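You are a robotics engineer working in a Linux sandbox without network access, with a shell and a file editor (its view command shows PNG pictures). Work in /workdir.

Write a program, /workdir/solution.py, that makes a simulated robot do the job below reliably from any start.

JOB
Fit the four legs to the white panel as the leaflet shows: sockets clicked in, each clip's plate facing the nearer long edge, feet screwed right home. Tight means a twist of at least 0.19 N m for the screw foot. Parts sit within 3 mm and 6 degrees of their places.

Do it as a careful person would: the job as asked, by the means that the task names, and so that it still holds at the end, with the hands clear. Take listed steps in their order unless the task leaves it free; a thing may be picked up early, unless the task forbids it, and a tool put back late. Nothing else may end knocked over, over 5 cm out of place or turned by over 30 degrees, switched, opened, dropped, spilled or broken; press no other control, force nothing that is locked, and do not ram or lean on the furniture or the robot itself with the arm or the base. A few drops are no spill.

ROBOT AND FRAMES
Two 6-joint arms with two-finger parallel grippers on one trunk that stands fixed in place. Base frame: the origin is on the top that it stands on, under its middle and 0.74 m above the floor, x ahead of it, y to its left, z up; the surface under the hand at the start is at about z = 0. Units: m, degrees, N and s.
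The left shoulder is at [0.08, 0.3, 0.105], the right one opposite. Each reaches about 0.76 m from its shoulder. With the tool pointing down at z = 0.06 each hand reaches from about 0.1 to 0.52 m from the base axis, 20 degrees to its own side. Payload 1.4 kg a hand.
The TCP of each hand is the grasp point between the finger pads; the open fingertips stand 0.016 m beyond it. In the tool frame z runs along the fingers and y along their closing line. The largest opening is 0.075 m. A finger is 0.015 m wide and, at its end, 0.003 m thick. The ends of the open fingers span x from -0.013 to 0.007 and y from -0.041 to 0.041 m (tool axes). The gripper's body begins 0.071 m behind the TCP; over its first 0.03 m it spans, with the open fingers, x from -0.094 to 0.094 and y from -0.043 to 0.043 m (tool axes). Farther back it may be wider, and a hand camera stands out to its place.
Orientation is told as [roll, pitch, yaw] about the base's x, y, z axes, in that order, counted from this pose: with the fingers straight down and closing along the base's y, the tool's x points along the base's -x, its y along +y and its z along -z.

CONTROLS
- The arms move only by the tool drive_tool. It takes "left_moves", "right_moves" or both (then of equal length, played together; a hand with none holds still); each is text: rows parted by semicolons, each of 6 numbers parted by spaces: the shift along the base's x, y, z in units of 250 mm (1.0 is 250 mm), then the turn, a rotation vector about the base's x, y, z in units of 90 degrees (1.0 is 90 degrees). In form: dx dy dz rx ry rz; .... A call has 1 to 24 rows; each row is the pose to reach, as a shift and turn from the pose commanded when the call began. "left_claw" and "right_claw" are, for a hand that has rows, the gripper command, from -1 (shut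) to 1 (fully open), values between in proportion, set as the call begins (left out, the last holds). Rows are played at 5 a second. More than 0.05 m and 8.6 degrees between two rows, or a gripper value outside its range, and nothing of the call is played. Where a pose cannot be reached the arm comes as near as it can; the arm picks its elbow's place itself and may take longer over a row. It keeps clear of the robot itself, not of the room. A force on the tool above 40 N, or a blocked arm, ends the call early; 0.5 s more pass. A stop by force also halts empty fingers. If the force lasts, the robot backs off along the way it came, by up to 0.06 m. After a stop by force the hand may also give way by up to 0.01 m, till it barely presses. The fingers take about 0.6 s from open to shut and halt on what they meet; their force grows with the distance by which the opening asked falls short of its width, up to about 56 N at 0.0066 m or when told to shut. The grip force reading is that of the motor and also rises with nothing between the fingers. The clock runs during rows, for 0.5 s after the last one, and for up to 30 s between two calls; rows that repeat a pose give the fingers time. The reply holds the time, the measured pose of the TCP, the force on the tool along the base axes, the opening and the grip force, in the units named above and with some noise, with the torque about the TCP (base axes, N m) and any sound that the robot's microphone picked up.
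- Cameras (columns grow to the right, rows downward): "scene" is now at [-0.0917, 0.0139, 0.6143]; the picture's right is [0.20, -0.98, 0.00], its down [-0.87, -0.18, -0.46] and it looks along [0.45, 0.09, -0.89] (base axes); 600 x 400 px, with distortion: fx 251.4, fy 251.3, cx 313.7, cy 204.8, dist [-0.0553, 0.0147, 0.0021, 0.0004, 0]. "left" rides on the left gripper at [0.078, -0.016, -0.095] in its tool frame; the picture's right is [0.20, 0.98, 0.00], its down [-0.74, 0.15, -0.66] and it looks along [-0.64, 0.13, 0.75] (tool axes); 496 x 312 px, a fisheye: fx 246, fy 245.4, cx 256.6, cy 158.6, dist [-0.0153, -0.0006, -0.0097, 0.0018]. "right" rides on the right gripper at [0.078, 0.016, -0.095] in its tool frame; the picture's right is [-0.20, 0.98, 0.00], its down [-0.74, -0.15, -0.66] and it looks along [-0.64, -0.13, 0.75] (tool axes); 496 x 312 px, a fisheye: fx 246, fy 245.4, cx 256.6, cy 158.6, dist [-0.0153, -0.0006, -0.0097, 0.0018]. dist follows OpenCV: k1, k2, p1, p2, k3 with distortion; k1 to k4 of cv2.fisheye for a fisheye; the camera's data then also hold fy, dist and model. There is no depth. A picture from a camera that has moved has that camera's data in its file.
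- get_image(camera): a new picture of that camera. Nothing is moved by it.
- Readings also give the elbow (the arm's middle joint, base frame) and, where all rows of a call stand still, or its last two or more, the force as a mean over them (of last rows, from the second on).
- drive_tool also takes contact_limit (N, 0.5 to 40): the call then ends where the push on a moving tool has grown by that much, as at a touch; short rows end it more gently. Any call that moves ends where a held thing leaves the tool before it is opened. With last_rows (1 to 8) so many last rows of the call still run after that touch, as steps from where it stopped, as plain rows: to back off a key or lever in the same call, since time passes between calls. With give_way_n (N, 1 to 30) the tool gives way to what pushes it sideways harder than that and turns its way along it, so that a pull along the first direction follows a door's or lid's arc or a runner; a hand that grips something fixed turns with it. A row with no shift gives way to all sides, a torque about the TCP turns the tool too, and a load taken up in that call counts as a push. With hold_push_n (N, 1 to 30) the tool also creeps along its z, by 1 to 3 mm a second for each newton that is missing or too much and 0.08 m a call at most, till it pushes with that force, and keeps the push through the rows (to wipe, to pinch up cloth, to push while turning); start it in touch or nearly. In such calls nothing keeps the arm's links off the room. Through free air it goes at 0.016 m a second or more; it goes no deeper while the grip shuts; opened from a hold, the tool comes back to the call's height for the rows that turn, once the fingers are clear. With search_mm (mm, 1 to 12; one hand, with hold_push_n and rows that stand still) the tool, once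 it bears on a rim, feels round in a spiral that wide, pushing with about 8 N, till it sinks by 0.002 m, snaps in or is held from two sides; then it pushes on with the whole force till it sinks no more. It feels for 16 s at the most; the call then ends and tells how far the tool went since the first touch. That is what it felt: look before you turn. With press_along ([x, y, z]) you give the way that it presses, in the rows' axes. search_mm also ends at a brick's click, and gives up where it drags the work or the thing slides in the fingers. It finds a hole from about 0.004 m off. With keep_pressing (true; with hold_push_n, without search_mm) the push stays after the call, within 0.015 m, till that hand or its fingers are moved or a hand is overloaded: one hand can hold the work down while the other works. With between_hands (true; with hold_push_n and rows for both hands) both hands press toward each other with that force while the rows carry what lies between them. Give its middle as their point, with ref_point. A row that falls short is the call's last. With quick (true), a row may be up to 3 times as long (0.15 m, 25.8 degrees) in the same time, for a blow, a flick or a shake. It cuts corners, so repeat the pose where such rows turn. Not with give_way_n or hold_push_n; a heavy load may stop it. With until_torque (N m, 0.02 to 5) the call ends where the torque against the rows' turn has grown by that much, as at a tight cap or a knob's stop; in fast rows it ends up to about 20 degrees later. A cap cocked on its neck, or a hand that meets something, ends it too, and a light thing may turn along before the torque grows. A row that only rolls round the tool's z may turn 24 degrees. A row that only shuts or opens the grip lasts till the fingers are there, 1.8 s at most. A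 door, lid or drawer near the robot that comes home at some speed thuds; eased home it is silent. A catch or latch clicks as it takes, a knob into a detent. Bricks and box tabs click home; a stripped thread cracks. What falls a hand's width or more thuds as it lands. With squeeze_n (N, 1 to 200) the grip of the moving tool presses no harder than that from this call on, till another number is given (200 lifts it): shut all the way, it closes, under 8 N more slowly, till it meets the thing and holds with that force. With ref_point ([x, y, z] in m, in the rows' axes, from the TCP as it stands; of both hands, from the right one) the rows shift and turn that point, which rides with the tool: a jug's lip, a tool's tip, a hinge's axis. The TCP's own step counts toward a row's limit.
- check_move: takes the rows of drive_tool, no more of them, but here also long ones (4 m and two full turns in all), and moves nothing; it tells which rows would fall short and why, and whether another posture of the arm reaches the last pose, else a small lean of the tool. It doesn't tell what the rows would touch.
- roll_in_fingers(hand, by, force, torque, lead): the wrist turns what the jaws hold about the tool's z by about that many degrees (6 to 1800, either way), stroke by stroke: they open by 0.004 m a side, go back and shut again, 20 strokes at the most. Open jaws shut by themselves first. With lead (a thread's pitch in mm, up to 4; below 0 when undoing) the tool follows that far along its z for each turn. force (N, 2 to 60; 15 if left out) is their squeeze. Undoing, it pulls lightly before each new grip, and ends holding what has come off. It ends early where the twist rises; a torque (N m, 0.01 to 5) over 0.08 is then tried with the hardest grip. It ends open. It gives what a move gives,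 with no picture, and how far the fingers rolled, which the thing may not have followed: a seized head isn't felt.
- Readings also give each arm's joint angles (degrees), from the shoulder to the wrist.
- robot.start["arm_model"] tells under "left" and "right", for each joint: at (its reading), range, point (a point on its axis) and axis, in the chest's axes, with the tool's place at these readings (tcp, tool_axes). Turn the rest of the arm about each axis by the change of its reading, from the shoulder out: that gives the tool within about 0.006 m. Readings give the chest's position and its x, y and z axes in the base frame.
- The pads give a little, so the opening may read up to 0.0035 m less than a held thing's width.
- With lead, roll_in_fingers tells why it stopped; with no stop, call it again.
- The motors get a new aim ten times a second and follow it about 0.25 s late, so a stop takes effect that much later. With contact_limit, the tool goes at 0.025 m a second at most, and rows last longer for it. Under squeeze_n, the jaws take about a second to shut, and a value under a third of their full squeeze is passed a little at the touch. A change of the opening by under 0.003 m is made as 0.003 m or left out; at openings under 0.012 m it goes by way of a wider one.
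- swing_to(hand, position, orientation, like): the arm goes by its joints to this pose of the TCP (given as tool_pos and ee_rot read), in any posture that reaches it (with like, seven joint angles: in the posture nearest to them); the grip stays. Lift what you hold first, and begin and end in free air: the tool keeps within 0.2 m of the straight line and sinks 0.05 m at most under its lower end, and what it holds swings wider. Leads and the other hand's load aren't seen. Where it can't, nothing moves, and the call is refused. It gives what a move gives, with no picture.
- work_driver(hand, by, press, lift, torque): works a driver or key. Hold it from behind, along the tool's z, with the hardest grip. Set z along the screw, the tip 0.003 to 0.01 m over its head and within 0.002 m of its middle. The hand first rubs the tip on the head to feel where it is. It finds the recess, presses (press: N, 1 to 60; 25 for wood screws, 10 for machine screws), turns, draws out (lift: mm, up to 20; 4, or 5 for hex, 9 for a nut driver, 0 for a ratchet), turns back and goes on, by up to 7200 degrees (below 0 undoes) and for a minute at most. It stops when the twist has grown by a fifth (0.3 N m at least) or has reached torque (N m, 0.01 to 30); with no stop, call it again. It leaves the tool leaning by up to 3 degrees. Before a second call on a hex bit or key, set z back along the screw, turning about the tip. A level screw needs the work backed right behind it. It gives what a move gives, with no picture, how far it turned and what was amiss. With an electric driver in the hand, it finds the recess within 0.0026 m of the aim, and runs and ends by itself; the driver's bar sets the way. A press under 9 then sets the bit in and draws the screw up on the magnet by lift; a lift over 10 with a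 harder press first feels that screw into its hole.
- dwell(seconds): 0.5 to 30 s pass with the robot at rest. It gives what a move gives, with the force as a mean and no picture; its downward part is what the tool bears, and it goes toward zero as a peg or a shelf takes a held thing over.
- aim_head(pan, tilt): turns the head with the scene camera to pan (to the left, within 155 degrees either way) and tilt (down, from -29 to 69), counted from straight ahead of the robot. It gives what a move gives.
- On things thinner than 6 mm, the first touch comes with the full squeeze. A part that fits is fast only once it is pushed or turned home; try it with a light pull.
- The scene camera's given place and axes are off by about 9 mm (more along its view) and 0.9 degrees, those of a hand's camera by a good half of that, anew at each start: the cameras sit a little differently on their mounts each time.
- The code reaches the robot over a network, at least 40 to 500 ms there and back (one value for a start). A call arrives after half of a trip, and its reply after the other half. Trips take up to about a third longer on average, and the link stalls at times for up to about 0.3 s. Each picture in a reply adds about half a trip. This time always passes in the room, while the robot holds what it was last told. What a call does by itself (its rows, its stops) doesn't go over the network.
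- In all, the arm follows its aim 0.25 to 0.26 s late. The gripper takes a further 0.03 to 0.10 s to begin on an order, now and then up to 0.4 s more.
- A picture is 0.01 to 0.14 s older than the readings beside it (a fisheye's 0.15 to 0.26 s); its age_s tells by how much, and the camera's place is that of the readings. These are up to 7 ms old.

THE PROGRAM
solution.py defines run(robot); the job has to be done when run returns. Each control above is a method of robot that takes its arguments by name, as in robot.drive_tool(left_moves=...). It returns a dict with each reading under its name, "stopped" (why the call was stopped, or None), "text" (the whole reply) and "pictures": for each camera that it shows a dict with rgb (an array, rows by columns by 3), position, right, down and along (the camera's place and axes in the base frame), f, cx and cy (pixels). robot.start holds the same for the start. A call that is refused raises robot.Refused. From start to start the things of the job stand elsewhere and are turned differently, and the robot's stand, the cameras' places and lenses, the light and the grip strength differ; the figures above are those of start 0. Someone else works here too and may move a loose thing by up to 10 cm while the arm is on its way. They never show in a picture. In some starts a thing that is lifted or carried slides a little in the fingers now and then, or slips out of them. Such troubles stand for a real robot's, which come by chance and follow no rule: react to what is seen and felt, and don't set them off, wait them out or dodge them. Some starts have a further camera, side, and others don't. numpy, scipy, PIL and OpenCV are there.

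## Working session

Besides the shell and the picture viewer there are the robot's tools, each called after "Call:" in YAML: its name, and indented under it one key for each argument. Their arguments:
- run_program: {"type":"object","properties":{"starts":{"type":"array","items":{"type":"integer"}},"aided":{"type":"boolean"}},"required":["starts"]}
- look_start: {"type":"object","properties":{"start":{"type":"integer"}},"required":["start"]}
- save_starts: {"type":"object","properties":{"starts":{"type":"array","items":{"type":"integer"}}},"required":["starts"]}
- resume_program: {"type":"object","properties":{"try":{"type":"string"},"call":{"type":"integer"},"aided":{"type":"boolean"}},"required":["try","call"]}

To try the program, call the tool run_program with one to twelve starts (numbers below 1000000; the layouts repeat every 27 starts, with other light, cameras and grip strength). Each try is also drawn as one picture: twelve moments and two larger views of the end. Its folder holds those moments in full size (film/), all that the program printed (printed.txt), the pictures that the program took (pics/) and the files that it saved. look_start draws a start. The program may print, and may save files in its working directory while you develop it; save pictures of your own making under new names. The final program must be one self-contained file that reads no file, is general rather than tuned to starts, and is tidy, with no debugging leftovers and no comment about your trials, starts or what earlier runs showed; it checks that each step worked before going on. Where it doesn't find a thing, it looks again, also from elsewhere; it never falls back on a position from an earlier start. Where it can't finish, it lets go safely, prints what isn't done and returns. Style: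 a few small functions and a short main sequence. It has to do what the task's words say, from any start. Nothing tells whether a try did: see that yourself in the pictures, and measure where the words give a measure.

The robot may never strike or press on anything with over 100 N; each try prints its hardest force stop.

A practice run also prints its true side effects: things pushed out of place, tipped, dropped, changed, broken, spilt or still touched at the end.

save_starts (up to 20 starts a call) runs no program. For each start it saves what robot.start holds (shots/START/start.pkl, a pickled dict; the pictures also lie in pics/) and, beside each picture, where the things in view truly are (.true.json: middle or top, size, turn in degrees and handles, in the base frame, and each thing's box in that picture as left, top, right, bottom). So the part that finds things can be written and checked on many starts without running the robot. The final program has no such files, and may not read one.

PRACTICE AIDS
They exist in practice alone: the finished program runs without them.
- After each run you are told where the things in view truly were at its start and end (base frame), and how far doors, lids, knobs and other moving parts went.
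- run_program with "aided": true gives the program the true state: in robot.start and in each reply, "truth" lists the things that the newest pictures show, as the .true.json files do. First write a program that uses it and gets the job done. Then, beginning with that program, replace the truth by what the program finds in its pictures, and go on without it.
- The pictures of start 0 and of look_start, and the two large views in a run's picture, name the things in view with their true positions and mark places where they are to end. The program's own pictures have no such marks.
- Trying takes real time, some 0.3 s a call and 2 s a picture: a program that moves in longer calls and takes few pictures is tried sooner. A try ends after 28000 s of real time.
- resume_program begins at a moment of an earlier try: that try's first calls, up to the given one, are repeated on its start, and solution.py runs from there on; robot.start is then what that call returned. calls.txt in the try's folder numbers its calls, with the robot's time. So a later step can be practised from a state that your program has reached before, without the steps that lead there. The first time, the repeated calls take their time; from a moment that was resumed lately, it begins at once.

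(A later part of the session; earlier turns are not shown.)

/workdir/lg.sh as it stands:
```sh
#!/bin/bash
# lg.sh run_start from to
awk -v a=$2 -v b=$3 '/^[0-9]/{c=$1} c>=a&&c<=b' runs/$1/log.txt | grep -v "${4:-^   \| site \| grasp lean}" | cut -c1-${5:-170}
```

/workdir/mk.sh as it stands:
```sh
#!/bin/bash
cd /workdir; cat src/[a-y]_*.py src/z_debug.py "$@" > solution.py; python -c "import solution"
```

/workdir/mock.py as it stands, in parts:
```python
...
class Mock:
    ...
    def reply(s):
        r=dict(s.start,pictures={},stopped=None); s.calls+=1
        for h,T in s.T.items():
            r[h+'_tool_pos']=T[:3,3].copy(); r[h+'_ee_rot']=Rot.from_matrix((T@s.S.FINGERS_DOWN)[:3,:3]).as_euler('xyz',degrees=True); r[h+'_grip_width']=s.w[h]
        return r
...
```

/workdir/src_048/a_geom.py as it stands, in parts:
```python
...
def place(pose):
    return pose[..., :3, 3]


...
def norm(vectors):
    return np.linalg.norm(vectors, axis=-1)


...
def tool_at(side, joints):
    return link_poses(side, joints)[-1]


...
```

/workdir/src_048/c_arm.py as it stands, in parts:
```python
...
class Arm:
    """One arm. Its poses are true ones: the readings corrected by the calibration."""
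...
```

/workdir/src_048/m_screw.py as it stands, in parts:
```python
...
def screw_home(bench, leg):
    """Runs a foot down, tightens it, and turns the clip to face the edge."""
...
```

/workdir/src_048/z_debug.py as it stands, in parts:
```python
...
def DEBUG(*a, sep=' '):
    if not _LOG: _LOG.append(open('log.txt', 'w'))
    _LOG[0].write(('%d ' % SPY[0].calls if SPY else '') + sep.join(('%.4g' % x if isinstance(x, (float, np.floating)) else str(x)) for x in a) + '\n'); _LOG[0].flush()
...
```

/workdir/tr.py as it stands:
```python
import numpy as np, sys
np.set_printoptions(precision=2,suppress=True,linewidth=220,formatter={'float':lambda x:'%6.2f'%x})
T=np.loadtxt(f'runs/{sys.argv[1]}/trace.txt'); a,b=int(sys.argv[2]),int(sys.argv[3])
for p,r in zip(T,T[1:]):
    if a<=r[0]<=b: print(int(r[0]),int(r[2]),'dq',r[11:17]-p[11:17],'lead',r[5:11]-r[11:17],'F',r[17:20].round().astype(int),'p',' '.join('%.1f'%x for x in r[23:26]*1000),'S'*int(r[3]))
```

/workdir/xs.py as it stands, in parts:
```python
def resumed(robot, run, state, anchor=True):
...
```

```bash
cd /workdir && cat src/k_carry.py src/l_fit.py src/y_main.py src/z_debug.py
```

```text
# ---------------------------------------------------------------- picking up and putting down

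def best_grasp(bench, arm, part, put, stay):
    """The tool's pose for a grasp that also suits putting the part down; stay favours the hand's present turn."""
    tools = (part.pose @ grasps(part.kind)).reshape(-1, 4, 4)
    risk = paired(part.kind, pick_risks(bench, arm, part), put).ravel()
    risk += stay * norm(turn_between(arm.tool, tools))
    if risk.min() == np.inf:
        raise Failed('a %s cannot be grasped' % part.kind)
    DEBUG('  grasp lean', LEANS[risk.argmin() // len(SPINS)], 'risk', risk.min(), arm.readings_for(tools[risk.argmin()]).round())
    return tools[risk.argmin()]


@contextlib.contextmanager
def trying_grasp(bench, arm, tool):
    """A grasp at which something goes wrong is shunned from then on."""
    bench.shunned.append(eye_before(arm, tool))
    yield
    bench.shunned.pop()


def home_in(bench, arm, part, put):
    """Nears a part in stages, finding it anew at each; gives the tool's pose for the grasp."""
    tool, near, views = best_grasp(bench, arm, part, put, 0), part.middle, []
    for back in BACK, 0.04, 0.03:
        with trying_grasp(bench, arm, tool):
            bench.travel(arm, arm.readings_for(backed(tool, back)))
            views.append(arm.look())
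            for other in bench.parts(but=part):
                other.hide_in(views[-1])
            pose, score = best([find_part(views, part.kind, near), find_part(views, part.kind, part.middle, 0.005)])
            DEBUG('  look', score, TRUE(Part(part.kind, pose), True))
            if score < (0.4 if views[2:] else 0.33):
                KEEP('lost', views, part)
                raise Failed('a %s is no longer where it was' % part.kind)
        part.pose = pose
        tool = best_grasp(bench, arm, part, put, 0.05 * len(views))
    KEEP('pick', views, part)
    return tool


def holds(arm, kind):
    return abs(arm.width - GRIP_WIDTH[kind]) < 0.004


def squared(pose):
    """A part's pose in the tool's frame, once the pads have brought its axis midway between them."""
    pose = turn(*np.degrees(np.cross(pose[:3, 2], pose[:3, 2] * [1, 0, 1]))) @ pose
    return shift(y=-pose[1, 3]) @ pose


def close_on(bench, arm, kind, tool):
    """Slides the open fingers round a part and shuts them. A rack that they meet is remembered."""
    if not (arm.slide_to(backed(tool, 0.03)) and arm.slide_to(tool, 0.01)):
        x, y, z = min(apply(arm.tool, finger_balls(arm.width)[:, :3]), key=lambda point: point[2])
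        if abs(z - RACK_TOP) < 0.007:
            bench.fixed.append(block(x, y, RACK_TOP, radius=0.008))
        DEBUG('  met', x, y, z, arm.force)
        raise Failed('the fingers met something at a %s' % kind)
    arm.settle(tool, 0.001)
    before = MM(place(arm.tool) - place(tool))  # DEBUG
    arm.grip(0, 25 if kind == 'clip' else 200)
    DEBUG('  shut', before, MM(place(arm.tool) - place(tool)), MM(arm.width))
    if not holds(arm, kind):
        raise Failed('the fingers missed a %s' % kind)


def pick(bench, arm, part, put):
    bench.park(but=arm)
    arm.grip(opening(part.kind))
    tool = home_in(bench, arm, part, put)
    with trying_grasp(bench, arm, tool):
        close_on(bench, arm, part.kind, tool)
    bench.loose.remove(part)
    if part.pose[2, 2] > np.cos(np.radians(4)):
        bench.vacated[part.kind].append(place(part.pose))
    arm.held = Part(part.kind, squared(inv(arm.tool) @ part.pose), part.pose)
    arm.slide_to(shift(z=LIFT) @ arm.tool, 0.016)
    look_at_load(arm)


def find_load(view, tool, held):
    """The pose of a held part, which may have slid or swung between the pads."""
    kind, steps = held.kind, np.linspace(-0.008, 0.008, 17)
    slides, guesses = lattice(steps, [0], steps) @ tool[:3, :3].T, []
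    for swing in range(-9, 10, 3):
        pose = tool @ shift(z=0.008) @ turn(y=swing) @ shift(z=-0.008) @ held.pose
        scores = contrast([view], kind, pose, slides, 1) - 0.02 * (norm(slides) / 0.005) ** 2 - 0.01 * (swing / 5) ** 2
        guesses.append((scores.max(), shift(*slides[scores.argmax()]) @ pose))
    poses = [tool @ held.pose] + [pose for _, pose in sorted(guesses, key=lambda guess: -guess[0])[:3]]
    kept, *moved = (refine([view], kind, pose, [0.002] * 3 + [2, 2, 2 * (kind == 'clip')], (2, 2, 1.5)) for pose in poses)
    DEBUG('  fits', kept[1], best(moved)[1])
    return (best(moved) if best(moved)[1] > kept[1] + 0.06 else kept)[0]


def look_at_load(arm):
    """Finds how the held part sits in the fingers; gives the view with that part ruled out."""
    kind = arm.held.kind
    view = arm.look(whole=kind == 'clip')
    if not holds(arm, kind):
        raise Failed('a %s slipped from the fingers' % kind)
    view.mingled = [kind]
    pose = find_load(view, arm.tool, arm.held)
    DEBUG('  load', MM(place(inv(view.tool) @ pose) - place(arm.held.pose)), turn_between(arm.held.pose, inv(view.tool) @ pose).round(1), MM(arm.width), TRUE(Part(kind, pose), True))
    KEEP('load', [view], Part(kind, view.tool @ arm.held.pose))
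    arm.held.pose = inv(arm.tool) @ pose
    arm.hide_in(view)
    Part(kind, pose).hide_in(view)
    return view


def carry_over(bench, arm, targets, height, force=NO_FORCE):
    """Carries the held part to a height over the handiest of some poses; gives that pose, spun as suits the arm."""
    kind = arm.held.kind
    poses = np.concatenate([target @ turn(z=SPINS[:1] if kind == 'clip' else SPINS) for target in targets])
    tools = poses @ inv(arm.held.pose)
    risk = risks(arm, [tools, shift(z=height) @ tools], bench.blocks(arm), opening(kind), force, slack=2)
    goal = arm.readings_for(shift(z=height) @ tools[risk.argmin()])
    DEBUG('  carry risk', risk.min(), goal.round())
    if risk.min() == np.inf:
        raise Failed('a %s cannot be put down as it is held' % kind)
    bench.travel(arm, goal)
    return poses[risk.argmin()]


def let_go(arm, lift):
    """Opens the fingers and lifts the hand; gives the part as it was left."""
    arm.push(0)
    part = Part(arm.held.kind, arm.tool @ arm.held.pose)
    arm.grip(opening(part.kind))
    arm.held, tool = None, arm.tool
    arm.slide_to(shift(z=0.012) @ tool, 0.007)
    arm.slide_to(shift(z=lift) @ tool, 0.02)
    return part


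def set_down(bench, arm, spots):
    spot = carry_over(bench, arm, spots, LIFT)
    look_at_load(arm)
    tool = spot @ inv(arm.held.pose)
    if arm.slide_to(shift(z=0.008) @ tool):
        arm.slide_to(shift(z=-0.004) @ tool, 0.003)
    DEBUG('  down', MM(place(arm.tool) - place(tool)), arm.force)
    if place(arm.tool)[2] - place(tool)[2] > 0.012:
        bench.fixed.append(block(*place(spot)[:2], RACK_TOP, radius=0.008))
        raise Failed('a %s cannot be set down' % arm.held.kind)
    bench.loose.append(let_go(arm, LIFT))


# ---------------------------------------------------------------- fitting a part

UNDER = {'tube': 'socket', 'clip': 'tube', 'foot': 'tube'}
CAPTURE = {'socket': 0.0012, 'tube': 0.0013, 'clip': 0.0007, 'foot': 0.0016}  # how far off a part still goes in
SPOTS = lattice(*[np.linspace(-0.009, 0.009, 61)] * 2, [0])


def find_fitted(views, parts, kind, freedom, yaws=(0,)):
    """Refines the pose of one of a leg's parts, with those that hide it ruled out."""
    views = [copy.copy(view) for view in views]
    for view in views:
        view.free, view.mingled = view.free.copy(), ['clip']
        for other in parts.values():
            if other.kind != kind and (other.kind, kind) not in (('socket', 'clip'), ('tube', 'foot')):
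                other.hide_in(view, 0.025 * (kind == 'clip' and other.kind == 'tube'))
    return best(refine(views, kind, parts[kind].pose @ turn(z=yaw), freedom) for yaw in yaws)


def mouth_shift(bench, view, kind, leg):
    """How far from its expected place the view shows what the part goes into."""
    if kind == 'socket':
        expected, mouth = bench.panel, HOLES[leg]
        pose, score = refine([view], 'panel', expected, [0.002] * 3 + [0.4] * 3)
    else:
        expected, mouth = bench.hole(leg) @ shift(z=SEAT[UNDER[kind]]), [0, 0, HEIGHT[UNDER[kind]]]
        pose, score = find_fitted([view], bench.legs[leg], UNDER[kind], [0.0015] * 3 + [0.5 if kind == 'tube' else 1.5] * 2 + [0])
        DEBUG('  under', TRUE(Part(UNDER[kind], pose), True))
    DEBUG('  mouth', score, MM((apply(pose, [mouth]) - apply(expected, [mouth]))[0]))
    return (apply(pose, [mouth]) - apply(expected, [mouth]))[0] * (score > 0.25)


def held_end(arm):
    return place(arm.tool @ arm.held.pose)


def click_in(arm, mouth):
    """Presses the socket down harder and harder, unless it stands on the rim; tells whether it clicked home."""
    clicks = arm.clicks
    for force in 10, 18, 24, 30, PUSH, PUSH + 3:
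        pushed = arm.push(force)
        DEBUG('    push', force, MM(held_end(arm) - mouth), arm.force)
        if arm.clicks > clicks or not pushed or force > 10 and held_end(arm)[2] > mouth[2] - 0.002:
            break
    arm.push(force / 2)
    arm.push(3)
    return arm.clicks > clicks


def hop(arm, mouth, hover):
    """Lowers the held part from just above a mouth; tells whether it went in."""
    tool = mouth @ inv(arm.held.pose)
    arm.slide_to(shift(z=hover) @ tool, 0.008)
    arm.settle(shift(z=hover) @ tool, 0.0006, 3)
    if arm.held.kind != 'socket':
        return arm.slide_to(shift(z=-0.01) @ tool, 0.003)
    arm.slide_to(shift(z=-0.005) @ tool, 0.003)
    return click_in(arm, place(mouth))


def feel_in(bench, arm, leg, seat):
    """Gets the held part past the mouth. Where it lands on the rim, it is tried at the spot that is then the
    likeliest, with a new look now and then. Gives the seat as it was felt."""
    kind, untried = arm.held.kind, np.ones(len(SPOTS))
    mouth = shift(z=ENTRY[kind]) @ seat
    for _ in range(8):
        seen, hover = mouth_shift(bench, look_at_load(arm), kind, leg), 0.005
        for _ in range(4):
            odds = untried / (1 + (norm((SPOTS - seen)[:, :2]) / 0.002) ** 2) ** 2
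            spot = SPOTS[ndimage.gaussian_filter(odds.reshape(61, 61), 2.5).argmax()] + seen * [0, 0, 1]
            went, landed = hop(arm, shift(*spot) @ mouth, hover), held_end(arm) - place(mouth)
            DEBUG('   hop', MM(spot)[:2], went, MM(landed), arm.force)
            if went:
                return shift(*landed[:2], seen[2]) @ seat
            for tried, weight in (landed, 0.9), (spot, 0.4):
                untried *= 1 - weight * np.exp(-(norm((SPOTS - tried)[:, :2]) / CAPTURE[kind]) ** 4)
            hover = np.clip(landed[2] - seen[2] + 0.0035, 0.002, 0.012)
            arm.push(0)
        arm.slide_to(shift(z=0.012) @ arm.tool, 0.008)
        arm.slide_to(shift(z=OVER) @ mouth @ inv(arm.held.pose))
        untried **= 0.75
    raise Failed('a %s does not go into its place' % kind)


def lower(arm, tool):
    """Slides the held part down to its seat, easing off where it binds; gives the distance that is left."""
    for _ in range(3):
        if arm.slide_to(shift(z=0.003) @ tool, 0.008):
            arm.slide_to(shift(z=-0.003) @ tool, 0.003)
            break
        DEBUG('  binds', MM(place(arm.tool) - place(tool)), arm.force)
        arm.push(0)
        tool = shift(*(place(arm.tool) - place(tool))[:2]) @ tool
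    DEBUG('  seated', MM(place(arm.tool) - place(tool)), arm.force)
    return place(arm.tool)[2] - place(tool)[2]


def fit(bench, arm, leg):
    """Puts the held part onto a leg, and checks that it stays there."""
    kind = arm.held.kind
    seat = carry_over(bench, arm, [seat_of(bench, kind, leg)], ENTRY[kind] + OVER, PUSH * DOWN * (kind == 'socket'))
    tool = feel_in(bench, arm, leg, seat) @ inv(arm.held.pose)
    short = 0 if kind == 'socket' else lower(arm, tool)
    if short > (0.05 if kind == 'clip' else 0.005):  # a clip that is let go slides down the rest of its tube
        raise Failed('a %s sticks on the way to its place' % kind)
    let_go(arm, ENTRY[kind] + OVER - short)
    parts = dict(bench.legs[leg], **{kind: Part(kind, seat)})
    if kind != 'clip':  # a clip shows better from the side, when its foot is screwed in
        view = arm.look()
        pose, score = find_fitted([view], parts, kind, [0.0015] * 3 + [1, 1, 0])
        DEBUG('  fitted', score, MM(place(pose) - place(seat)), turn_between(seat, pose).round(1), TRUE(Part(kind, pose), True))
        KEEP('fitted%d' % leg, [view], parts[kind])
        if score < 0.3:
            raise Failed('a %s has not stayed in its place' % kind)
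    bench.legs[leg] = parts


def add_part(bench, kind):
    """Gets a part to a leg, setting it down on the way where one grasp will not do."""
    for _ in range(3):
        arm, part, put, leg, spot = next_move(bench, kind)
        pick(bench, arm, part, put)
        if spot is None:
            return fit(bench, arm, leg)
        set_down(bench, arm, [spot])
    raise Failed('no %s can be got to its place' % kind)


# ---------------------------------------------------------------- the job

def free_hands(bench):
    """After a mishap: lifts the hands, and sets down what they hold."""
    for arm in bench.arms:
        if arm.held and holds(arm, arm.held.kind):
            arm.push(0)
            kind, ends = arm.held.kind, held_end(arm) - apply(bench.panel, HOLES)
            on_leg = norm(ends[:, :2]).min() < 0.03
            arm.slide_to(shift(z=max(SEAT[kind] + ENTRY[kind] + OVER - ends[0, 2], 0) if on_leg else 0.01) @ arm.tool)
            set_down(bench, arm, free_spots(bench, kind) + [arm.held.origin])
        elif abs(arm.aim - mirrored(arm, PARKED)).max() > 1:
            arm.follow([arm.joints], 0.01)
            arm.grip(min(arm.width + 0.018, OPEN) if arm.width < 0.048 else OPEN)
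            arm.held = None
            arm.slide_to(shift(z=0.03) @ arm.tool)


def attempt(bench, step, *what):
    """Does a step; where it goes wrong, the table is looked over and it is begun anew."""
    for tries in range(6):
        try:
            if tries or bench.fixed is UNSEEN:
                free_hands(bench)
                bench.survey()
                CHECK(bench)
            return step(bench, *what)
        except (Failed, bench.robot.Refused) as trouble:
            DEBUG('FAILED', trouble)
            if tries == 5:
                raise


def build_legs(bench):
    for kind in KINDS:
        while bench.lacking(kind):
            attempt(bench, add_part, kind)
            CHECK(bench)
            for leg, parts in enumerate(bench.legs):
                if 'foot' in parts and leg not in bench.finished:
                    attempt(bench, screw_home, leg)
                    CHECK(bench)


def give_up(bench, trouble):
    print('Not finished: %s.' % trouble)
    for leg, parts in enumerate(bench.legs):
        if leg not in bench.finished:
            print('Leg %d lacks:' % (leg + 1), ', '.join([kind for kind in KINDS if kind not in parts] + ['screwing home']))
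    with contextlib.suppress(Failed, bench.robot.Refused):
        free_hands(bench)
        bench.park()


def run(robot):
    robot = Spy(robot)  # DEBUG
    bench = Bench(robot)
    try:
        bench.calibrate()
        build_legs(bench)
        bench.park()
        print('All four legs are fitted.')
    except (Failed, robot.Refused) as trouble:
        give_up(bench, trouble)


import pickle, time
np.set_printoptions(precision=4, suppress=True, linewidth=200)
_LOG = []; SPY = []
KIND = {'leg socket': 'socket', 'leg tube': 'tube', 'plinth clip': 'clip', 'screw foot': 'foot'}
def DEBUG(*a, sep=' '):
    if not _LOG: _LOG.append(open('log.txt', 'w'))
    _LOG[0].write(('%d ' % SPY[0].calls if SPY else '') + sep.join(('%.4g' % x if isinstance(x, (float, np.floating)) else str(x)) for x in a) + '\n'); _LOG[0].flush()
def DUMP(name, thing):
    pickle.dump(thing, open(name + '.pkl', 'wb'))
def slim(v): return dict(v.__dict__, rgb=None, free=None)
class Spy:
    """counts calls and keeps the newest truth"""
    def __init__(s, robot): s.r = robot; s.start = robot.start; s.Refused = robot.Refused; s.truth = []; s.last = []; s.calls = 0; s.pics = 0; s.note(robot.start); SPY[:] = [s]
    def note(s, r):
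        for t in r.get('truth') or []:
            s.truth = [u for u in s.truth if not (u['name'] == t['name'] and norm(np.subtract(u['centre'], t['centre'])) < 0.03)] + [t]
        s.last = r.get('truth') or s.last
    def __getattr__(s, k):
        def f(**a):
            if s.calls > 3600: raise RuntimeError('too many calls')
            s.calls += 1; r = getattr(s.r, k)(**a); s.note(r)
            heard = [l for l in r['text'].split('\n') if l.startswith('heard')]
            heard += [l[:150] for l in r['text'].split('\n') if 'out of reach' in l]
            if r['stopped'] or heard: DEBUG('!!', k, r['stopped'] or '', *heard)
            return r
        return f
_TR = []
def TRACE(arm, rows):
    if not _TR: _TR.append(open('trace.txt', 'w'))
    _TR[0].write(' '.join('%.4f' % v for v in [SPY[0].calls, arm.sign, rows, bool(arm.reply['stopped']), arm.width, *arm.aim, *arm.joints, *arm.force, *arm.torque, *place(arm.tool)]) + '\n'); _TR[0].flush()
def MM(x): return np.round(np.asarray(x) * 1000, 1)
def TRUE(part, newest=False):
    c = place(part.pose @ shift(0.0065 * (part.kind == 'clip'), 0, HEIGHT[part.kind] / 2)); tilt = np.degrees(np.arccos(min(1, part.pose[2, 2])))
    out = '%s tilt %.0f' % (c.round(3), tilt) + (' yaw %.1f' % yaw_of(part.pose) if part.kind == 'clip' else '')
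    ts = [t for t in (SPY[0].last if newest else SPY[0].truth) if t['name'] in KIND and (not newest or KIND[t['name']] == part.kind)] if SPY else []
    if not ts: return out
    t = min(ts, key=lambda t: norm(t['centre'] - c) + 0.03 * (KIND[t['name']] != part.kind))
    return out + ' | %s off %s tilt %d yaw %d' % (KIND[t['name']] if KIND[t['name']] != part.kind else 'ok', MM(c - t['centre']).round().astype(int), t['tilt'], (t['yaw'] + (90 if part.kind == 'clip' else 180)) % 360 - 180 + (0 if part.kind != 'clip' else 0) if part.kind != 'clip' else (t['yaw'] + 90) % 360 - 180)
def state_of(bench):
    return dict({k: v for k, v in bench.__dict__.items() if k not in ('robot', 'arms', 'loose', 'legs')}, loose=[(p.kind, p.pose) for p in bench.loose], legs=[{k: p.pose for k, p in leg.items()} for leg in bench.legs],
                arms=[{k: v for k, v in a.__dict__.items() if k not in ('robot', 'reply', 'held')} for a in bench.arms], calls=SPY[0].calls if SPY else 0)
def SURVEYED(bench, views): DUMP('survey_%d' % SPY[0].calls, dict(state_of(bench), views=[slim(v) for v in views], truth=SPY[0].truth))
def CHECK(bench):
    bench.arms[0].drive([bench.arms[0].aim]); DEBUG('CHECKPOINT'); DUMP('state_%d' % SPY[0].calls, state_of(bench))
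SHOTS = []
def KEEP(tag, views, part):
    SHOTS.append(dict(tag=tag, call=SPY[0].calls, views=[slim(v) for v in views], kind=part.kind, pose=part.pose, truth=SPY[0].last)); DUMP('shot_%d_%s' % (SPY[0].calls, tag), SHOTS.pop())
def restore(bench, st):
    bench.__dict__.update({k: v for k, v in st.items() if k not in ('arms', 'loose', 'legs', 'calls', 'views', 'truth')})
    bench.loose = [Part(*p) for p in st['loose']]; bench.legs = [{k: Part(k, p) for k, p in leg.items()} for leg in st['legs']]
    for a, d in zip(bench.arms, st['arms']): a.__dict__.update(d)
    if SPY: SPY[0].calls = st['calls']
    return bench
def LEG(hand, snap=False):
    if snap and SPY[0].last: SPY[0].get_image(camera=hand.arm.side)
    out = {}
    for t in SPY[0].last:
        if t['name'] in KIND and norm((t['centre'] - place(hand.hole))[:2]) < 0.03: out[KIND[t['name']]] = t
    s = ' '.join('%s %.0f/%d' % (k[0], (t['yaw'] + 270 * (k == 'clip') - yaw_of(hand.hole) * (k == 'clip') + 180) % 360 - 180, t['tilt']) for k, t in sorted(out.items()))
    if 'foot' in out and 'tube' in out: s += ' z %.3f rel %d' % (out['foot']['centre'][2], (out['foot']['yaw'] - out['tube']['yaw']) % 360)
    return s
```

```bash
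cd /workdir && cat t83.py; cat xs.py; cat x23.py; ls runs/048_start344 | head -30; grep -n "CHECKPOINT" runs/048_start344/log.txt | tail -8; ./lg.sh 048_start344 1270 1460 | cut -c1-260 | head -60
```

```text
from off import *
import glob,sys
for d in sorted(glob.glob(f'runs/{sys.argv[1]}_start*')):
    T=np.loadtxt(d+'/trace.txt'); A=tool_at('left',T[:,5:11]); Q=tool_at('left',T[:,11:17])
    D=norm(place(A)-place(Q)); R=norm(turn_between(A,Q)); F=norm(T[:,17:20])
    drop=[i for i in range(1,len(T)-1) if F[i-1]>20 and F[i]<0.45*F[i-1] and D[i]>0.8*D[i-1] and D[i-1]>0.04]
    ok=[0]+[i for i in range(1,len(T)-1) if F[i]>25 and F[i+1]>25]
    print(d[-3:],'max kept %.4f %.1f'%(D[ok].max(),R[ok].max()),' drops',['%d: %.4f %.4f %.1f'%(T[i,0],D[i-2],D[i-1],R[i-1]) for i in drop])

def resumed(robot, run, state, anchor=True):
    import os
    here = os.getcwd().split('_start')[-1].split('_')[0]
    spy = Spy(robot); spy.start = dict(spy.start, pictures=pickle.load(open('/workdir/shots/0/start.pkl', 'rb'))['pictures'])
    bench = restore(Bench(spy), pickle.load(open('/workdir/runs/%s_start%s/state_%d.pkl' % (run, here, state), 'rb')))
    if int(run) <= 38:
        import glob
        D = pickle.load(open(sorted(glob.glob('/workdir/runs/%s_start%s/survey_*.pkl' % (run, here)))[0], 'rb'))
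        for arm in bench.arms:
            V = [d for d in D['views'] if (d['on_tool'][1, 3] < 0) == (arm.side == 'left')]
            Rs = [(given_pose(d['lens']) @ inv(d['on_tool']))[:3, :3] for d in V]
            x = np.linalg.lstsq(np.vstack([np.c_[R, np.eye(3)] for R in Rs]), np.concatenate([R @ place(d['on_tool']) for R, d in zip(Rs, V)]), rcond=None)[0]
            M = V[0]['on_tool'].copy(); M[:3, 3] = x[:3]
            arm.mount = M @ arm.mount; arm.base = shift(*x[3:]) @ arm.base
    for arm in bench.arms:
        r = arm.read(SPY[0].start)
        if anchor and abs(arm.joints - arm.aim).max() > 2:
            arm.anchor()
    return bench
def guarded(f):
    def run(robot):
        import traceback
        try: f(robot)
        except Exception as e: DEBUG('CRASH', traceback.format_exc()[-900:]); print('CRASH', repr(e))
    return run
@guarded
def run(robot):
    global WAYS
    bench = resumed(robot, '044', 885); leg = 2
    for way in 90, -90, 60, -30, 0:
        WAYS = (way,)
        try:
            screw_home(bench, leg)
        except Failed as e:
            DEBUG('FAILED', e); free_hands(bench)
        bench.thread_left[leg] = 0
cal.pkl
calls.txt
film
film.png
log.txt
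pics
printed.txt
shot_1008_load.pkl
shot_1011_load.pkl
shot_1035_fitted2.pkl
shot_1186_clip.pkl
shot_1202_clip.pkl
shot_1218_clip.pkl
shot_1234_pick.pkl
shot_1250_load.pkl
shot_1253_load.pkl
shot_1276_fitted0.pkl
shot_170_pick.pkl
shot_180_load.pkl
shot_183_load.pkl
shot_208_fitted3.pkl
shot_219_pick.pkl
shot_229_load.pkl
shot_232_load.pkl
shot_257_fitted2.pkl
shot_268_pick.pkl
shot_278_load.pkl
shot_281_load.pkl
shot_305_fitted1.pkl
shot_316_pick.pkl
332:985 CHECKPOINT
352:1036 CHECKPOINT
378:1223 CHECKPOINT
398:1277 CHECKPOINT
419:1484 CHECKPOINT
425:1589 CHECKPOINT
433:1690 CHECKPOINT
439:1794 CHECKPOINT
1276   fitted 0.611 [ 1.6 -0.8  1.2] [-0.5  1.8  0. ] [0.408 0.052 0.125] tilt 2 | ok off [0 2 1] tilt 1 yaw 100
1277 CHECKPOINT
1277 screw risk 1.424 left half 60 way 0 lean 25 [-37.  19.  80.  54.  -0.   5.]
1290    stroke 0.05659 [-1.4  0.8 13.8] [ 0.2  2.  -6.7]
1298    stroke 0.04657 [-1.4  0.6 15.6] [-3.1  1.4 -3.6]
1305    stroke 0.09168 [-2.4  1.8 15.9] [-2.7  1.8 -4.4]
1312    stroke 0.0197 [-2.1  0.7 14.2] [-2.6  1.6 -4.5]
1320    stroke 0.03569 [-1.4 -0.6 13.4] [-2.6  0.  -4.5]
1328    stroke 0.08534 [-1.4 -1.1 17.3] [-2.5  1.1 -3.1]
1335    stroke 0.1115 [-2.6  0.4 15. ] [-2.6  1.1 -4.3]
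1342    stroke 0.06997 [-2.1  1.2 14.8] [-1.4  1.  -3.7]
1349    stroke 0.06617 [-1.3  0.7 15.2] [-2.2  1.3 -5.3]
1356    stroke 0.05246 [-2.7  1.  14.1] [-1.4  0.9 -3.7]
1364    stroke 0.06696 [-1.6  0.  13.9] [-2.   0.8 -5.1]
1384    tighten 0.25 34.85 0.2057 [0.07 0.11 0.17 0.13 0.11 0.25 0.17 0.25 0.2  0.22 0.14] [-3.6  1.4  3. ] [-0.5 -0.5 -1.3] c -3/2 f -180/7 s 29/1 t 91/7 z 0.115 rel 89
1385    pressed [ 9.9 -1.   0.9]
1391 FAILED the fingers missed a foot
1398 !! drive_tool  left hand out of reach, approached as far as the arm can: row 11 (row 11: joint 4 at its end (1 is at the shoulder); short by 0.004 m and 2.0 degrees)
1399 FAILED the left arm was stopped on its way
```

```bash
cd /workdir && python t83.py 048 | cut -c1-200 | head -70; head -5 runs/048_start344/calls.txt | cut -c1-300
```

```text
324 max kept 0.0016 0.5  drops []
325 max kept 0.0843 20.1  drops []
328 max kept 0.0843 21.0  drops []
336 max kept 0.1741 37.6  drops ['340: 0.1004 0.1267 26.9', '357: 0.1589 0.1728 37.4', '416: 0.1303 0.1604 34.1', '490: 0.1023 0.1314 27.6']
339 max kept 0.0885 20.0  drops []
343 max kept 0.0846 23.1  drops []
344 max kept 0.1054 22.2  drops ['1383: 0.1033 0.1055 16.6']
345 max kept 0.1724 37.9  drops ['352: 0.0995 0.1278 28.0']
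346 max kept 0.0857 23.4  drops []
347 max kept 0.1055 21.9  drops ['1249: 0.1036 0.1037 16.9']
348 max kept 0.1006 25.7  drops ['1539: 0.1007 0.1124 16.4', '1634: 0.0022 0.1012 21.6', '1741: 0.0017 0.1002 21.1', '1844: 0.0011 0.1013 21.2', '1953: 0.1003 0.1123 16.4']
349 max kept 0.1067 21.9  drops ['1573: 0.1059 0.1068 16.6']
1 1.0 s drive_tool
2 2.1 s drive_tool
3 4.3 s drive_tool
4 6.6 s drive_tool
5 7.8 s aim_head
```

```bash
cd /workdir && cat > x24.py <<'EOF'
@guarded
def run(robot):
    bench = resumed(robot, '048', 1277); leg = 0
    old = Arm.drive
    def drive(self, aims, width=None, **o):
        r = old(self, aims, width, **o)
        d = norm(place(tool_at(self.side, self.aim)) - place(tool_at(self.side, self.joints)))
        if d > 0.085: DEBUG('lead', d, self.force, repr(self.reply['text'][:900]))
        return r
    Arm.drive = drive
    bench.thread_left[leg] = 1150
    try:
        screw_home(bench, leg)
    except Failed as e:
        DEBUG('FAILED', e)
EOF
./mk.sh xs.py x24.py; python tr.py 048_start344 1366 1386
```

```text
1366 1 dq [  0.03   0.11  -0.16   0.82  -0.13   0.33] lead [ -0.12   0.84  -0.52   0.27  -0.48   0.06] F [0 0 1] p 403.3 58.6 134.1 
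1367 12 dq [ -5.77  -9.24  13.74 -18.76 -31.39 -83.99] lead [ -0.32   0.40  -0.42   0.00  -0.18  -0.23] F [-1  2 -1] p 401.8 57.8 136.9 
1368 1 dq [ -0.44   0.33  -1.00   0.33  -0.21  -0.34] lead [ -0.35   0.46   0.17  -0.33  -0.19  -0.17] F [1 0 0] p 402.2 53.8 139.8 
1369 1 dq [ -0.08   0.02   0.31  -0.22  -0.07   0.36] lead [ -0.27   0.52   0.56  -0.42  -0.12  -0.12] F [-1  1  1] p 401.9 53.9 138.3 
1370 1 dq [ -0.02  -0.07   0.41  -0.32  -0.05  -0.11] lead [ -0.25   0.59   0.15  -0.09  -0.07  -0.01] F [0 0 1] p 401.7 54.1 136.7 
1371 7 dq [  0.12   0.54   0.46   0.70   0.65   0.05] lead [  0.02   7.11   5.24   8.80   1.19  -0.19] F [ 1  0 23] p 397.5 55.3 129.9 
1372 14 dq [  2.46   7.67 -10.98   7.93   3.14   0.73] lead [  1.72   9.96   4.61  -1.04  -4.05   1.27] F [-8  1 30] p 411.3 55.6 126.0 
1373 1 dq [  0.41  -0.08   0.17  -0.34   1.68   3.22] lead [  1.63  10.12   5.36  -0.85  -4.45   2.20] F [-6 -1 31] p 411.6 56.0 125.8 
1374 1 dq [  0.28   0.04   0.06  -0.19   1.48   3.46] lead [  1.67  10.05   5.92  -0.87  -4.64   2.88] F [-6 -1 33] p 411.8 56.3 125.5 
1375 1 dq [  0.47  -0.39   0.63  -0.67   2.00   3.93] lead [  1.54  10.13   5.50  -0.62  -5.30   3.06] F [-6 -1 34] p 412.1 56.9 125.6 
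1376 1 dq [  0.40  -0.10   0.20  -0.26   1.78   3.75] lead [  1.48   9.97   5.32  -0.71  -5.72   3.40] F [-6 -2 30] p 412.5 57.5 125.6 
1377 1 dq [  0.36  -0.13   0.29  -0.28   1.79   3.71] lead [  1.45  10.45   5.27  -0.21  -6.24   3.81] F [-5  0 35] p 412.7 57.8 125.4 
1378 1 dq [  0.28   0.18  -0.27   0.22   1.71   4.02] lead [  1.51   9.97   5.10  -0.73  -6.51   3.88] F [-8 -1 32] p 413.1 57.8 125.5 
1379 1 dq [  0.46   0.12  -0.18   0.26   1.97   3.91] lead [  1.37   9.98   4.94  -0.89  -7.13   4.08] F [-9  0 30] p 413.5 58.4 125.6 
1380 1 dq [  0.29   0.37  -0.49   0.55   1.75   3.96] lead [  1.40  10.19   5.16  -0.93  -7.67   4.26] F [-9  0 32] p 413.8 58.4 125.4 
1381 1 dq [  0.38   0.05   0.04   0.15   1.71   3.67] lead [  1.34  10.44   4.45  -0.77  -8.05   4.74] F [-9  0 31] p 414.1 58.8 125.2 
1382 1 dq [  0.33   0.50  -0.74   0.87   1.75   4.06] lead [  1.31  10.62   4.55  -0.98  -8.64   4.87] F [-9  0 32] p 414.5 59.0 125.0 
1383 1 dq [  0.29  -0.50  -1.63   1.06   2.00   2.82] lead [  1.31  11.66   5.21  -1.45  -9.41   6.25] F [-4  1  3] p 415.1 56.6 136.4 
1385 9 dq [ -2.27  -6.12   8.77  -5.78  -2.13   0.24] lead [ -0.44   8.65  10.44   9.12  -3.73   2.33] F [10 -1  1] p 400.8 55.3 138.5 
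1386 9 dq [ -1.49  -4.25  -7.59  -0.34   6.22  -3.74] lead [  1.24   3.50  10.54  -1.57  -7.81   5.88] F [-2  1 -2] p 395.5 20.5 214.0 
```

Call:
resume_program:
  try: "048_start344"
  call: 1277
  aided: true

```text
start 344: the program ran to its end; ended at 1629 s after 103 calls; force stops 0; side effects: legs foot2 is still touched; picture: runs/049_start344/film.png
truly, at the start (base frame, m): leg tube middle [0.216, 0.331, 0.048], turned -8.0 degrees; plinth clip middle [0.259, -0.095, 0.035], turned -90.0 degrees; leg tube middle [0.411, 0.411, 0.048], turned 6.0 degrees; plinth clip middle [0.259, -0.17, 0.035], turned -90.0 degrees; leg tube middle [0.335, 0.713, 0.048], turned 110.0 degrees; plinth clip middle [0.259, -0.245, 0.035], turned -90.0 degrees; leg tube middle [0.411, 0.645, 0.048], turned -113.0 degrees; plinth clip middle [0.321, -0.307, 0.035], turned 180.0 degrees; leg socket middle [0.307, 0.351, 0.033], turned 130.0 degrees; screw foot middle [0.371, -0.016, 0.019], turned 99.0 degrees; leg socket middle [0.171, 0.469, 0.02], turned -106.0 degrees; screw foot middle [0.223, -0.388, 0.019], turned -67.0 degrees; leg socket middle [0.17, 0.579, 0.02], turned 116.0 degrees; screw foot middle [0.429, -0.342, 0.019], turned 52.0 degrees; leg socket middle [0.232, 0.682, 0.021], turned -176.0 degrees; screw foot middle [0.151, -0.107, 0.019], turned -12.0 degrees
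truly, at the end (base frame, m): leg tube middle [0.265, 0.25, 0.071], turned -59.0 degrees; plinth clip middle [0.258, 0.25, 0.055], turned -84.0 degrees; leg tube middle [0.265, 0.05, 0.07], turned -48.0 degrees; plinth clip middle [0.259, 0.05, 0.055], turned -90.0 degrees; leg tube middle [0.41, 0.05, 0.072], turned 100.0 degrees; plinth clip middle [0.411, 0.251, 0.055], turned 97.0 degrees; leg tube middle [0.404, 0.25, 0.071], turned -164.0 degrees; plinth clip middle [0.414, 0.05, 0.056], turned 89.0 degrees; leg socket middle [0.265, 0.25, 0.026], turned 148.0 degrees; screw foot middle [0.371, -0.016, 0.019], turned 99.0 degrees; leg socket middle [0.405, 0.25, 0.026], turned 172.0 degrees; screw foot middle [0.223, -0.388, 0.019], turned -67.0 degrees; leg socket middle [0.265, 0.05, 0.026], turned -17.0 degrees; screw foot middle [0.415, 0.05, 0.115], turned -169.0 degrees; leg socket middle [0.405, 0.05, 0.026], turned 30.0 degrees; screw foot middle [0.265, 0.05, 0.114], turned 37.0 degrees
```

```bash
cd /workdir && grep -v stroke runs/049_start344/log.txt | cut -c1-1100 | tail -12
```

```text
1369 lead 0.09297 [-0.2  0.  21.3] "t: 1617.5\nleft_tool_pos: [0.3993, 0.0474, 0.1321]\nleft_ee_rot: [2.1, -25.3, -20.6]\nleft_wrist_force: [-0.2, 0.0, 21.3]\nleft_torque: [-0.1, -0.15, 0.01]\nleft_grip_width: 0.0502\nleft_gripper_force: 53.4\nleft_joint angles: [38.8, 20.8, 0.0, 79.1, 56.5, 99.7, 16.6]\nleft_elbow: [0.149, 0.2291, 0.3521]\nright_tool_pos: [0.1883, -0.4548, 0.214]\nright_ee_rot: [0.0, -20.1, -50.4]\nright_wrist_force: [0.3, -1.0, 0.3]\nright_torque: [0.0, -0.03, 0.01]\nright_grip_width: 0.0689\nright_gripper_force: 0.0\nright_joint angles: [-50.4, -20.1, 0.0, 100.1, 80.0, 90.0, 0.1]\nright_elbow: [0.0149, -0.2449, 0.3529]\nleft joints allow a turn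 about the tool's z of: [140.0, -100.0]\nchest position: [-0.0001, -0.0, 0.105]\nchest axes: [[1.0, 0.0, 0.0003], [0.0, 1.0, 0.0], [-0.0003, 0.0, 1.0]]\nhead pan, tilt: [14.9, 58.1]"
1370 lead 0.09898 [-8.5  0.5 31.9] "t: 1620.9\nleft_tool_pos: [0.4144, 0.0485, 0.1306]\nleft_ee_rot: [0.6, -20.3, -19.6]\nleft_wrist_force: [-8.5, 0.5, 31.9]\nleft_torque: [-0.04, 0.22, 0.04]\nleft_grip_width: 0.0502\nleft_gripper_force: 53.7\nleft_joint angles: [36.2, 28.2, 0.0, 67.7, 64.7, 96.3, 15.6]\nleft_elbow: [0.1768, 0.2141, 0.3379]\nright_tool_pos: [0.1883, -0.4547, 0.214]\nright_ee_rot: [0.0, -20.1, -50.4]\nright_wrist_force: [-0.8, 0.6, 0.0]\nright_torque: [-0.01, 0.02, -0.01]\nright_grip_width: 0.0689\nright_gripper_force: 0.1\nright_joint angles: [-50.4, -20.1, 0.0, 100.1, 80.0, 90.0, 0.1]\nright_elbow: [0.0149, -0.2449, 0.3529]\nleft joints allow a turn about the tool's z of: [140.0, -100.0]\nchest position: [-0.0001, -0.0, 0.105]\nchest axes: [[1.0, 0.0, 0.0005], [0.0, 1.0, 0.0001], [-0.0005, -0.0001, 1.0]]\nhead pan, tilt: [14.9, 58.1]"
1371 lead 0.09985 [-7.  -0.4 31.4] "t: 1621.8\nleft_tool_pos: [0.4154, 0.0494, 0.1309]\nleft_ee_rot: [-0.1, -20.0, -22.3]\nleft_wrist_force: [-7.0, -0.4, 31.4]\nleft_torque: [-0.06, 0.17, 0.06]\nleft_grip_width: 0.0502\nleft_gripper_force: 54.6\nleft_joint angles: [35.6, 28.2, 0.0, 67.8, 64.5, 94.4, 12.5]\nleft_elbow: [0.1779, 0.216, 0.338]\nright_tool_pos: [0.1883, -0.4547, 0.214]\nright_ee_rot: [0.0, -20.1, -50.4]\nright_wrist_force: [-0.9, -0.3, 0.9]\nright_torque: [-0.01, 0.0, 0.01]\nright_grip_width: 0.0689\nright_gripper_force: 0.0\nright_joint angles: [-50.4, -20.1, 0.0, 100.1, 80.0, 90.0, 0.1]\nright_elbow: [0.0149, -0.2449, 0.3529]\nleft joints allow a turn about the tool's z of: [130.0, -110.0]\nchest position: [-0.0001, -0.0, 0.105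]\nchest axes: [[1.0, 0.0, 0.0004], [0.0, 1.0, 0.0001], [-0.0004, -0.0001, 1.0]]\nhead pan, tilt: [14.9, 58.1]"
1372 lead 0.1021 [-6.2 -1.1 32.4] "t: 1622.6\nleft_tool_pos: [0.4155, 0.0493, 0.1307]\nleft_ee_rot: [-0.2, -20.1, -25.9]\nleft_wrist_force: [-6.2, -1.1, 32.4]\nleft_torque: [-0.07, 0.24, 0.11]\nleft_grip_width: 0.0502\nleft_gripper_force: 54.2\nleft_joint angles: [35.5, 28.0, 0.0, 68.1, 64.0, 93.1, 9.0]\nleft_elbow: [0.177, 0.2161, 0.3381]\nright_tool_pos: [0.1883, -0.4547, 0.214]\nright_ee_rot: [0.0, -20.1, -50.4]\nright_wrist_force: [-0.1, -0.2, 0.3]\nright_torque: [-0.01, 0.01, -0.02]\nright_grip_width: 0.0689\nright_gripper_force: 0.0\nright_joint angles: [-50.4, -20.1, 0.0, 100.1, 80.0, 90.0, 0.1]\nright_elbow: [0.0149, -0.2449, 0.3529]\nleft joints allow a turn about the tool's z of: [130.0, -110.0]\nchest position: [-0.0001, -0.0, 0.105]\nchest axes: [[1.0, 0.0, 0.0005], [0.0, 1.0, 0.0001], [-0.0005, -0.0001, 1.0]]\nhead pan, tilt: [14.9, 58.1]"
1373 lead 0.1023 [-8.2 -0.9 32. ] "t: 1623.5\nleft_tool_pos: [0.4162, 0.05, 0.1303]\nleft_ee_rot: [-0.8, -20.1, -29.4]\nleft_wrist_force: [-8.2, -0.9, 32.0]\nleft_torque: [-0.09, 0.18, 0.16]\nleft_grip_width: 0.0502\nleft_gripper_force: 54.1\nleft_joint angles: [35.0, 27.9, 0.0, 68.4, 63.6, 91.1, 5.2]\nleft_elbow: [0.178, 0.218, 0.338]\nright_tool_pos: [0.1883, -0.4547, 0.214]\nright_ee_rot: [0.0, -20.1, -50.4]\nright_wrist_force: [-0.2, 0.2, -0.5]\nright_torque: [-0.02, -0.03, -0.03]\nright_grip_width: 0.0689\nright_gripper_force: 0.0\nright_joint angles: [-50.4, -20.1, 0.0, 100.1, 80.0, 90.0, 0.1]\nright_elbow: [0.0149, -0.2449, 0.3529]\nleft joints allow a turn about the tool's z of: [120.0, -120.0]\nchest position: [-0.0001, -0.0, 0.105]\nchest axes: [[1.0, 0.0, 0.0005], [0.0, 1.0, 0.0001], [-0.0005, -0.0001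, 1.0]]\nhead pan, tilt: [14.9, 58.1]"
1374 lead 0.1029 [-6.4 -1.5 32.2] "t: 1624.3\nleft_tool_pos: [0.4165, 0.0498, 0.1302]\nleft_ee_rot: [-0.9, -20.2, -33.3]\nleft_wrist_force: [-6.4, -1.5, 32.2]\nleft_torque: [-0.1, 0.18, 0.12]\nleft_grip_width: 0.0502\nleft_gripper_force: 54.4\nleft_joint angles: [34.8, 27.9, 0.0, 68.5, 63.4, 89.6, 1.4]\nleft_elbow: [0.178, 0.218, 0.338]\nright_tool_pos: [0.1883, -0.4547, 0.214]\nright_ee_rot: [0.0, -20.1, -50.4]\nright_wrist_force: [-0.2, 0.1, -0.3]\nright_torque: [-0.04, 0.0, -0.03]\nright_grip_width: 0.0689\nright_gripper_force: 0.1\nright_joint angles: [-50.4, -20.1, 0.0, 100.1, 80.0, 90.0, 0.1]\nright_elbow: [0.0149, -0.2449, 0.3529]\nleft joints allow a turn about the tool's z of: [120.0, -120.0]\nchest position: [-0.0001, -0.0, 0.105]\nchest axes: [[1.0, 0.0, 0.0005], [0.0, 1.0, 0.0001], [-0.0005, -0.0001, 1.0]]\nhead pan, tilt: [14.9, 58.1]"
1375 lead 0.1039 [-7.  -1.8 32.6] "t: 1625.2\nleft_tool_pos: [0.4166, 0.0499, 0.1303]\nleft_ee_rot: [-1.4, -20.4, -37.0]\nleft_wrist_force: [-7.0, -1.8, 32.6]\nleft_torque: [-0.15, 0.2, 0.13]\nleft_grip_width: 0.0502\nleft_gripper_force: 53.8\nleft_joint angles: [34.4, 27.8, 0.0, 68.6, 63.2, 87.7, -2.4]\nleft_elbow: [0.178, 0.2191, 0.3389]\nright_tool_pos: [0.1883, -0.4547, 0.214]\nright_ee_rot: [0.0, -20.1, -50.4]\nright_wrist_force: [0.3, 0.2, 0.9]\nright_torque: [-0.02, -0.03, -0.03]\nright_grip_width: 0.0689\nright_gripper_force: 0.1\nright_joint angles: [-50.4, -20.1, 0.0, 100.1, 80.0, 90.0, 0.1]\nright_elbow: [0.0149, -0.2449, 0.3529]\nleft joints allow a turn about the tool's z of: [110.0, -130.0]\nchest position: [-0.0001, -0.0, 0.105]\nchest axes: [[1.0, 0.0, 0.0005], [0.0, 1.0, 0.0001], [-0.0005, -0.0001, 1.0]]\nhead pan, tilt: [14.9, 58.1]"
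1376 lead 0.1034 [-7.7 -1.2 31.9] "t: 1626.0\nleft_tool_pos: [0.417, 0.0504, 0.1302]\nleft_ee_rot: [-1.7, -20.6, -40.4]\nleft_wrist_force: [-7.7, -1.2, 31.9]\nleft_torque: [-0.17, 0.2, 0.18]\nleft_grip_width: 0.0502\nleft_gripper_force: 54.0\nleft_joint angles: [34.0, 27.8, 0.0, 68.7, 63.2, 86.1, -6.0]\nleft_elbow: [0.1791, 0.2202, 0.3389]\nright_tool_pos: [0.1883, -0.4547, 0.214]\nright_ee_rot: [0.0, -20.1, -50.4]\nright_wrist_force: [-0.6, -0.8, 0.8]\nright_torque: [-0.01, 0.0, 0.02]\nright_grip_width: 0.0689\nright_gripper_force: 0.0\nright_joint angles: [-50.4, -20.1, 0.0, 100.1, 80.0, 90.0, 0.1]\nright_elbow: [0.0149, -0.2449, 0.3529]\nleft joints allow a turn about the tool's z of: [110.0, -130.0]\nchest position: [-0.0001, -0.0, 0.105]\nchest axes: [[1.0, 0.0, 0.0005], [0.0, 1.0, 0.0001], [-0.0005, -0.0001, 1.0]]\nhead pan, tilt: [14.9, 58.1]"
1377 lead 0.1037 [-8.5 -0.2 29.8] "t: 1626.8\nleft_tool_pos: [0.4173, 0.0508, 0.1298]\nleft_ee_rot: [-2.0, -20.9, -44.4]\nleft_wrist_force: [-8.5, -0.2, 29.8]\nleft_torque: [-0.14, 0.19, 0.19]\nleft_grip_width: 0.0502\nleft_gripper_force: 53.8\nleft_joint angles: [33.7, 27.8, 0.0, 68.7, 63.3, 84.2, -10.1]\nleft_elbow: [0.179, 0.221, 0.339]\nright_tool_pos: [0.1883, -0.4547, 0.214]\nright_ee_rot: [0.0, -20.1, -50.4]\nright_wrist_force: [-0.6, 0.0, 1.0]\nright_torque: [0.01, 0.0, -0.03]\nright_grip_width: 0.0689\nright_gripper_force: 0.0\nright_joint angles: [-50.4, -20.1, 0.0, 100.1, 80.0, 90.0, 0.1]\nright_elbow: [0.0149, -0.2449, 0.3529]\nleft joints allow a turn about the tool's z of: [100.0, -130.0]\nchest position: [-0.0001, -0.0, 0.105]\nchest axes: [[1.0, 0.0, 0.0004], [0.0, 1.0, 0.0001], [-0.0004, -0.0001, 1.0]]\nhead pan, tilt: [14.9, 58.1]"
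1378 lead 0.1075 [-8.  -0.3 32.2] "t: 1627.7\nleft_tool_pos: [0.4177, 0.0509, 0.1294]\nleft_ee_rot: [-2.4, -21.0, -48.0]\nleft_wrist_force: [-8.0, -0.3, 32.2]\nleft_torque: [-0.18, 0.24, 0.23]\nleft_grip_width: 0.0502\nleft_gripper_force: 54.1\nleft_joint angles: [33.3, 28.1, 0.0, 68.4, 63.7, 82.5, -13.8]\nleft_elbow: [0.1799, 0.221, 0.3381]\nright_tool_pos: [0.1883, -0.4547, 0.214]\nright_ee_rot: [0.0, -20.1, -50.4]\nright_wrist_force: [0.1, -0.2, 0.2]\nright_torque: [-0.01, 0.02, -0.02]\nright_grip_width: 0.0689\nright_gripper_force: 0.1\nright_joint angles: [-50.4, -20.1, 0.0, 100.1, 80.0, 90.0, 0.1]\nright_elbow: [0.0149, -0.2449, 0.3529]\nleft joints allow a turn about the tool's z of: [100.0, -140.0]\nchest position: [-0.0001, -0.0, 0.105]\nchest axes: [[1.0, 0.0, 0.0005], [0.0, 1.0, 0.0001], [-0.0005, -0.0001, 1.0]]\nhead pan, tilt: [14.9, 58.1]"
1379 !! drive_tool stopped in row 1 (left hand): the arm was blocked; the commanded pose is now the measured one
1380 FAILED the hand was stopped while it turned a foot
```

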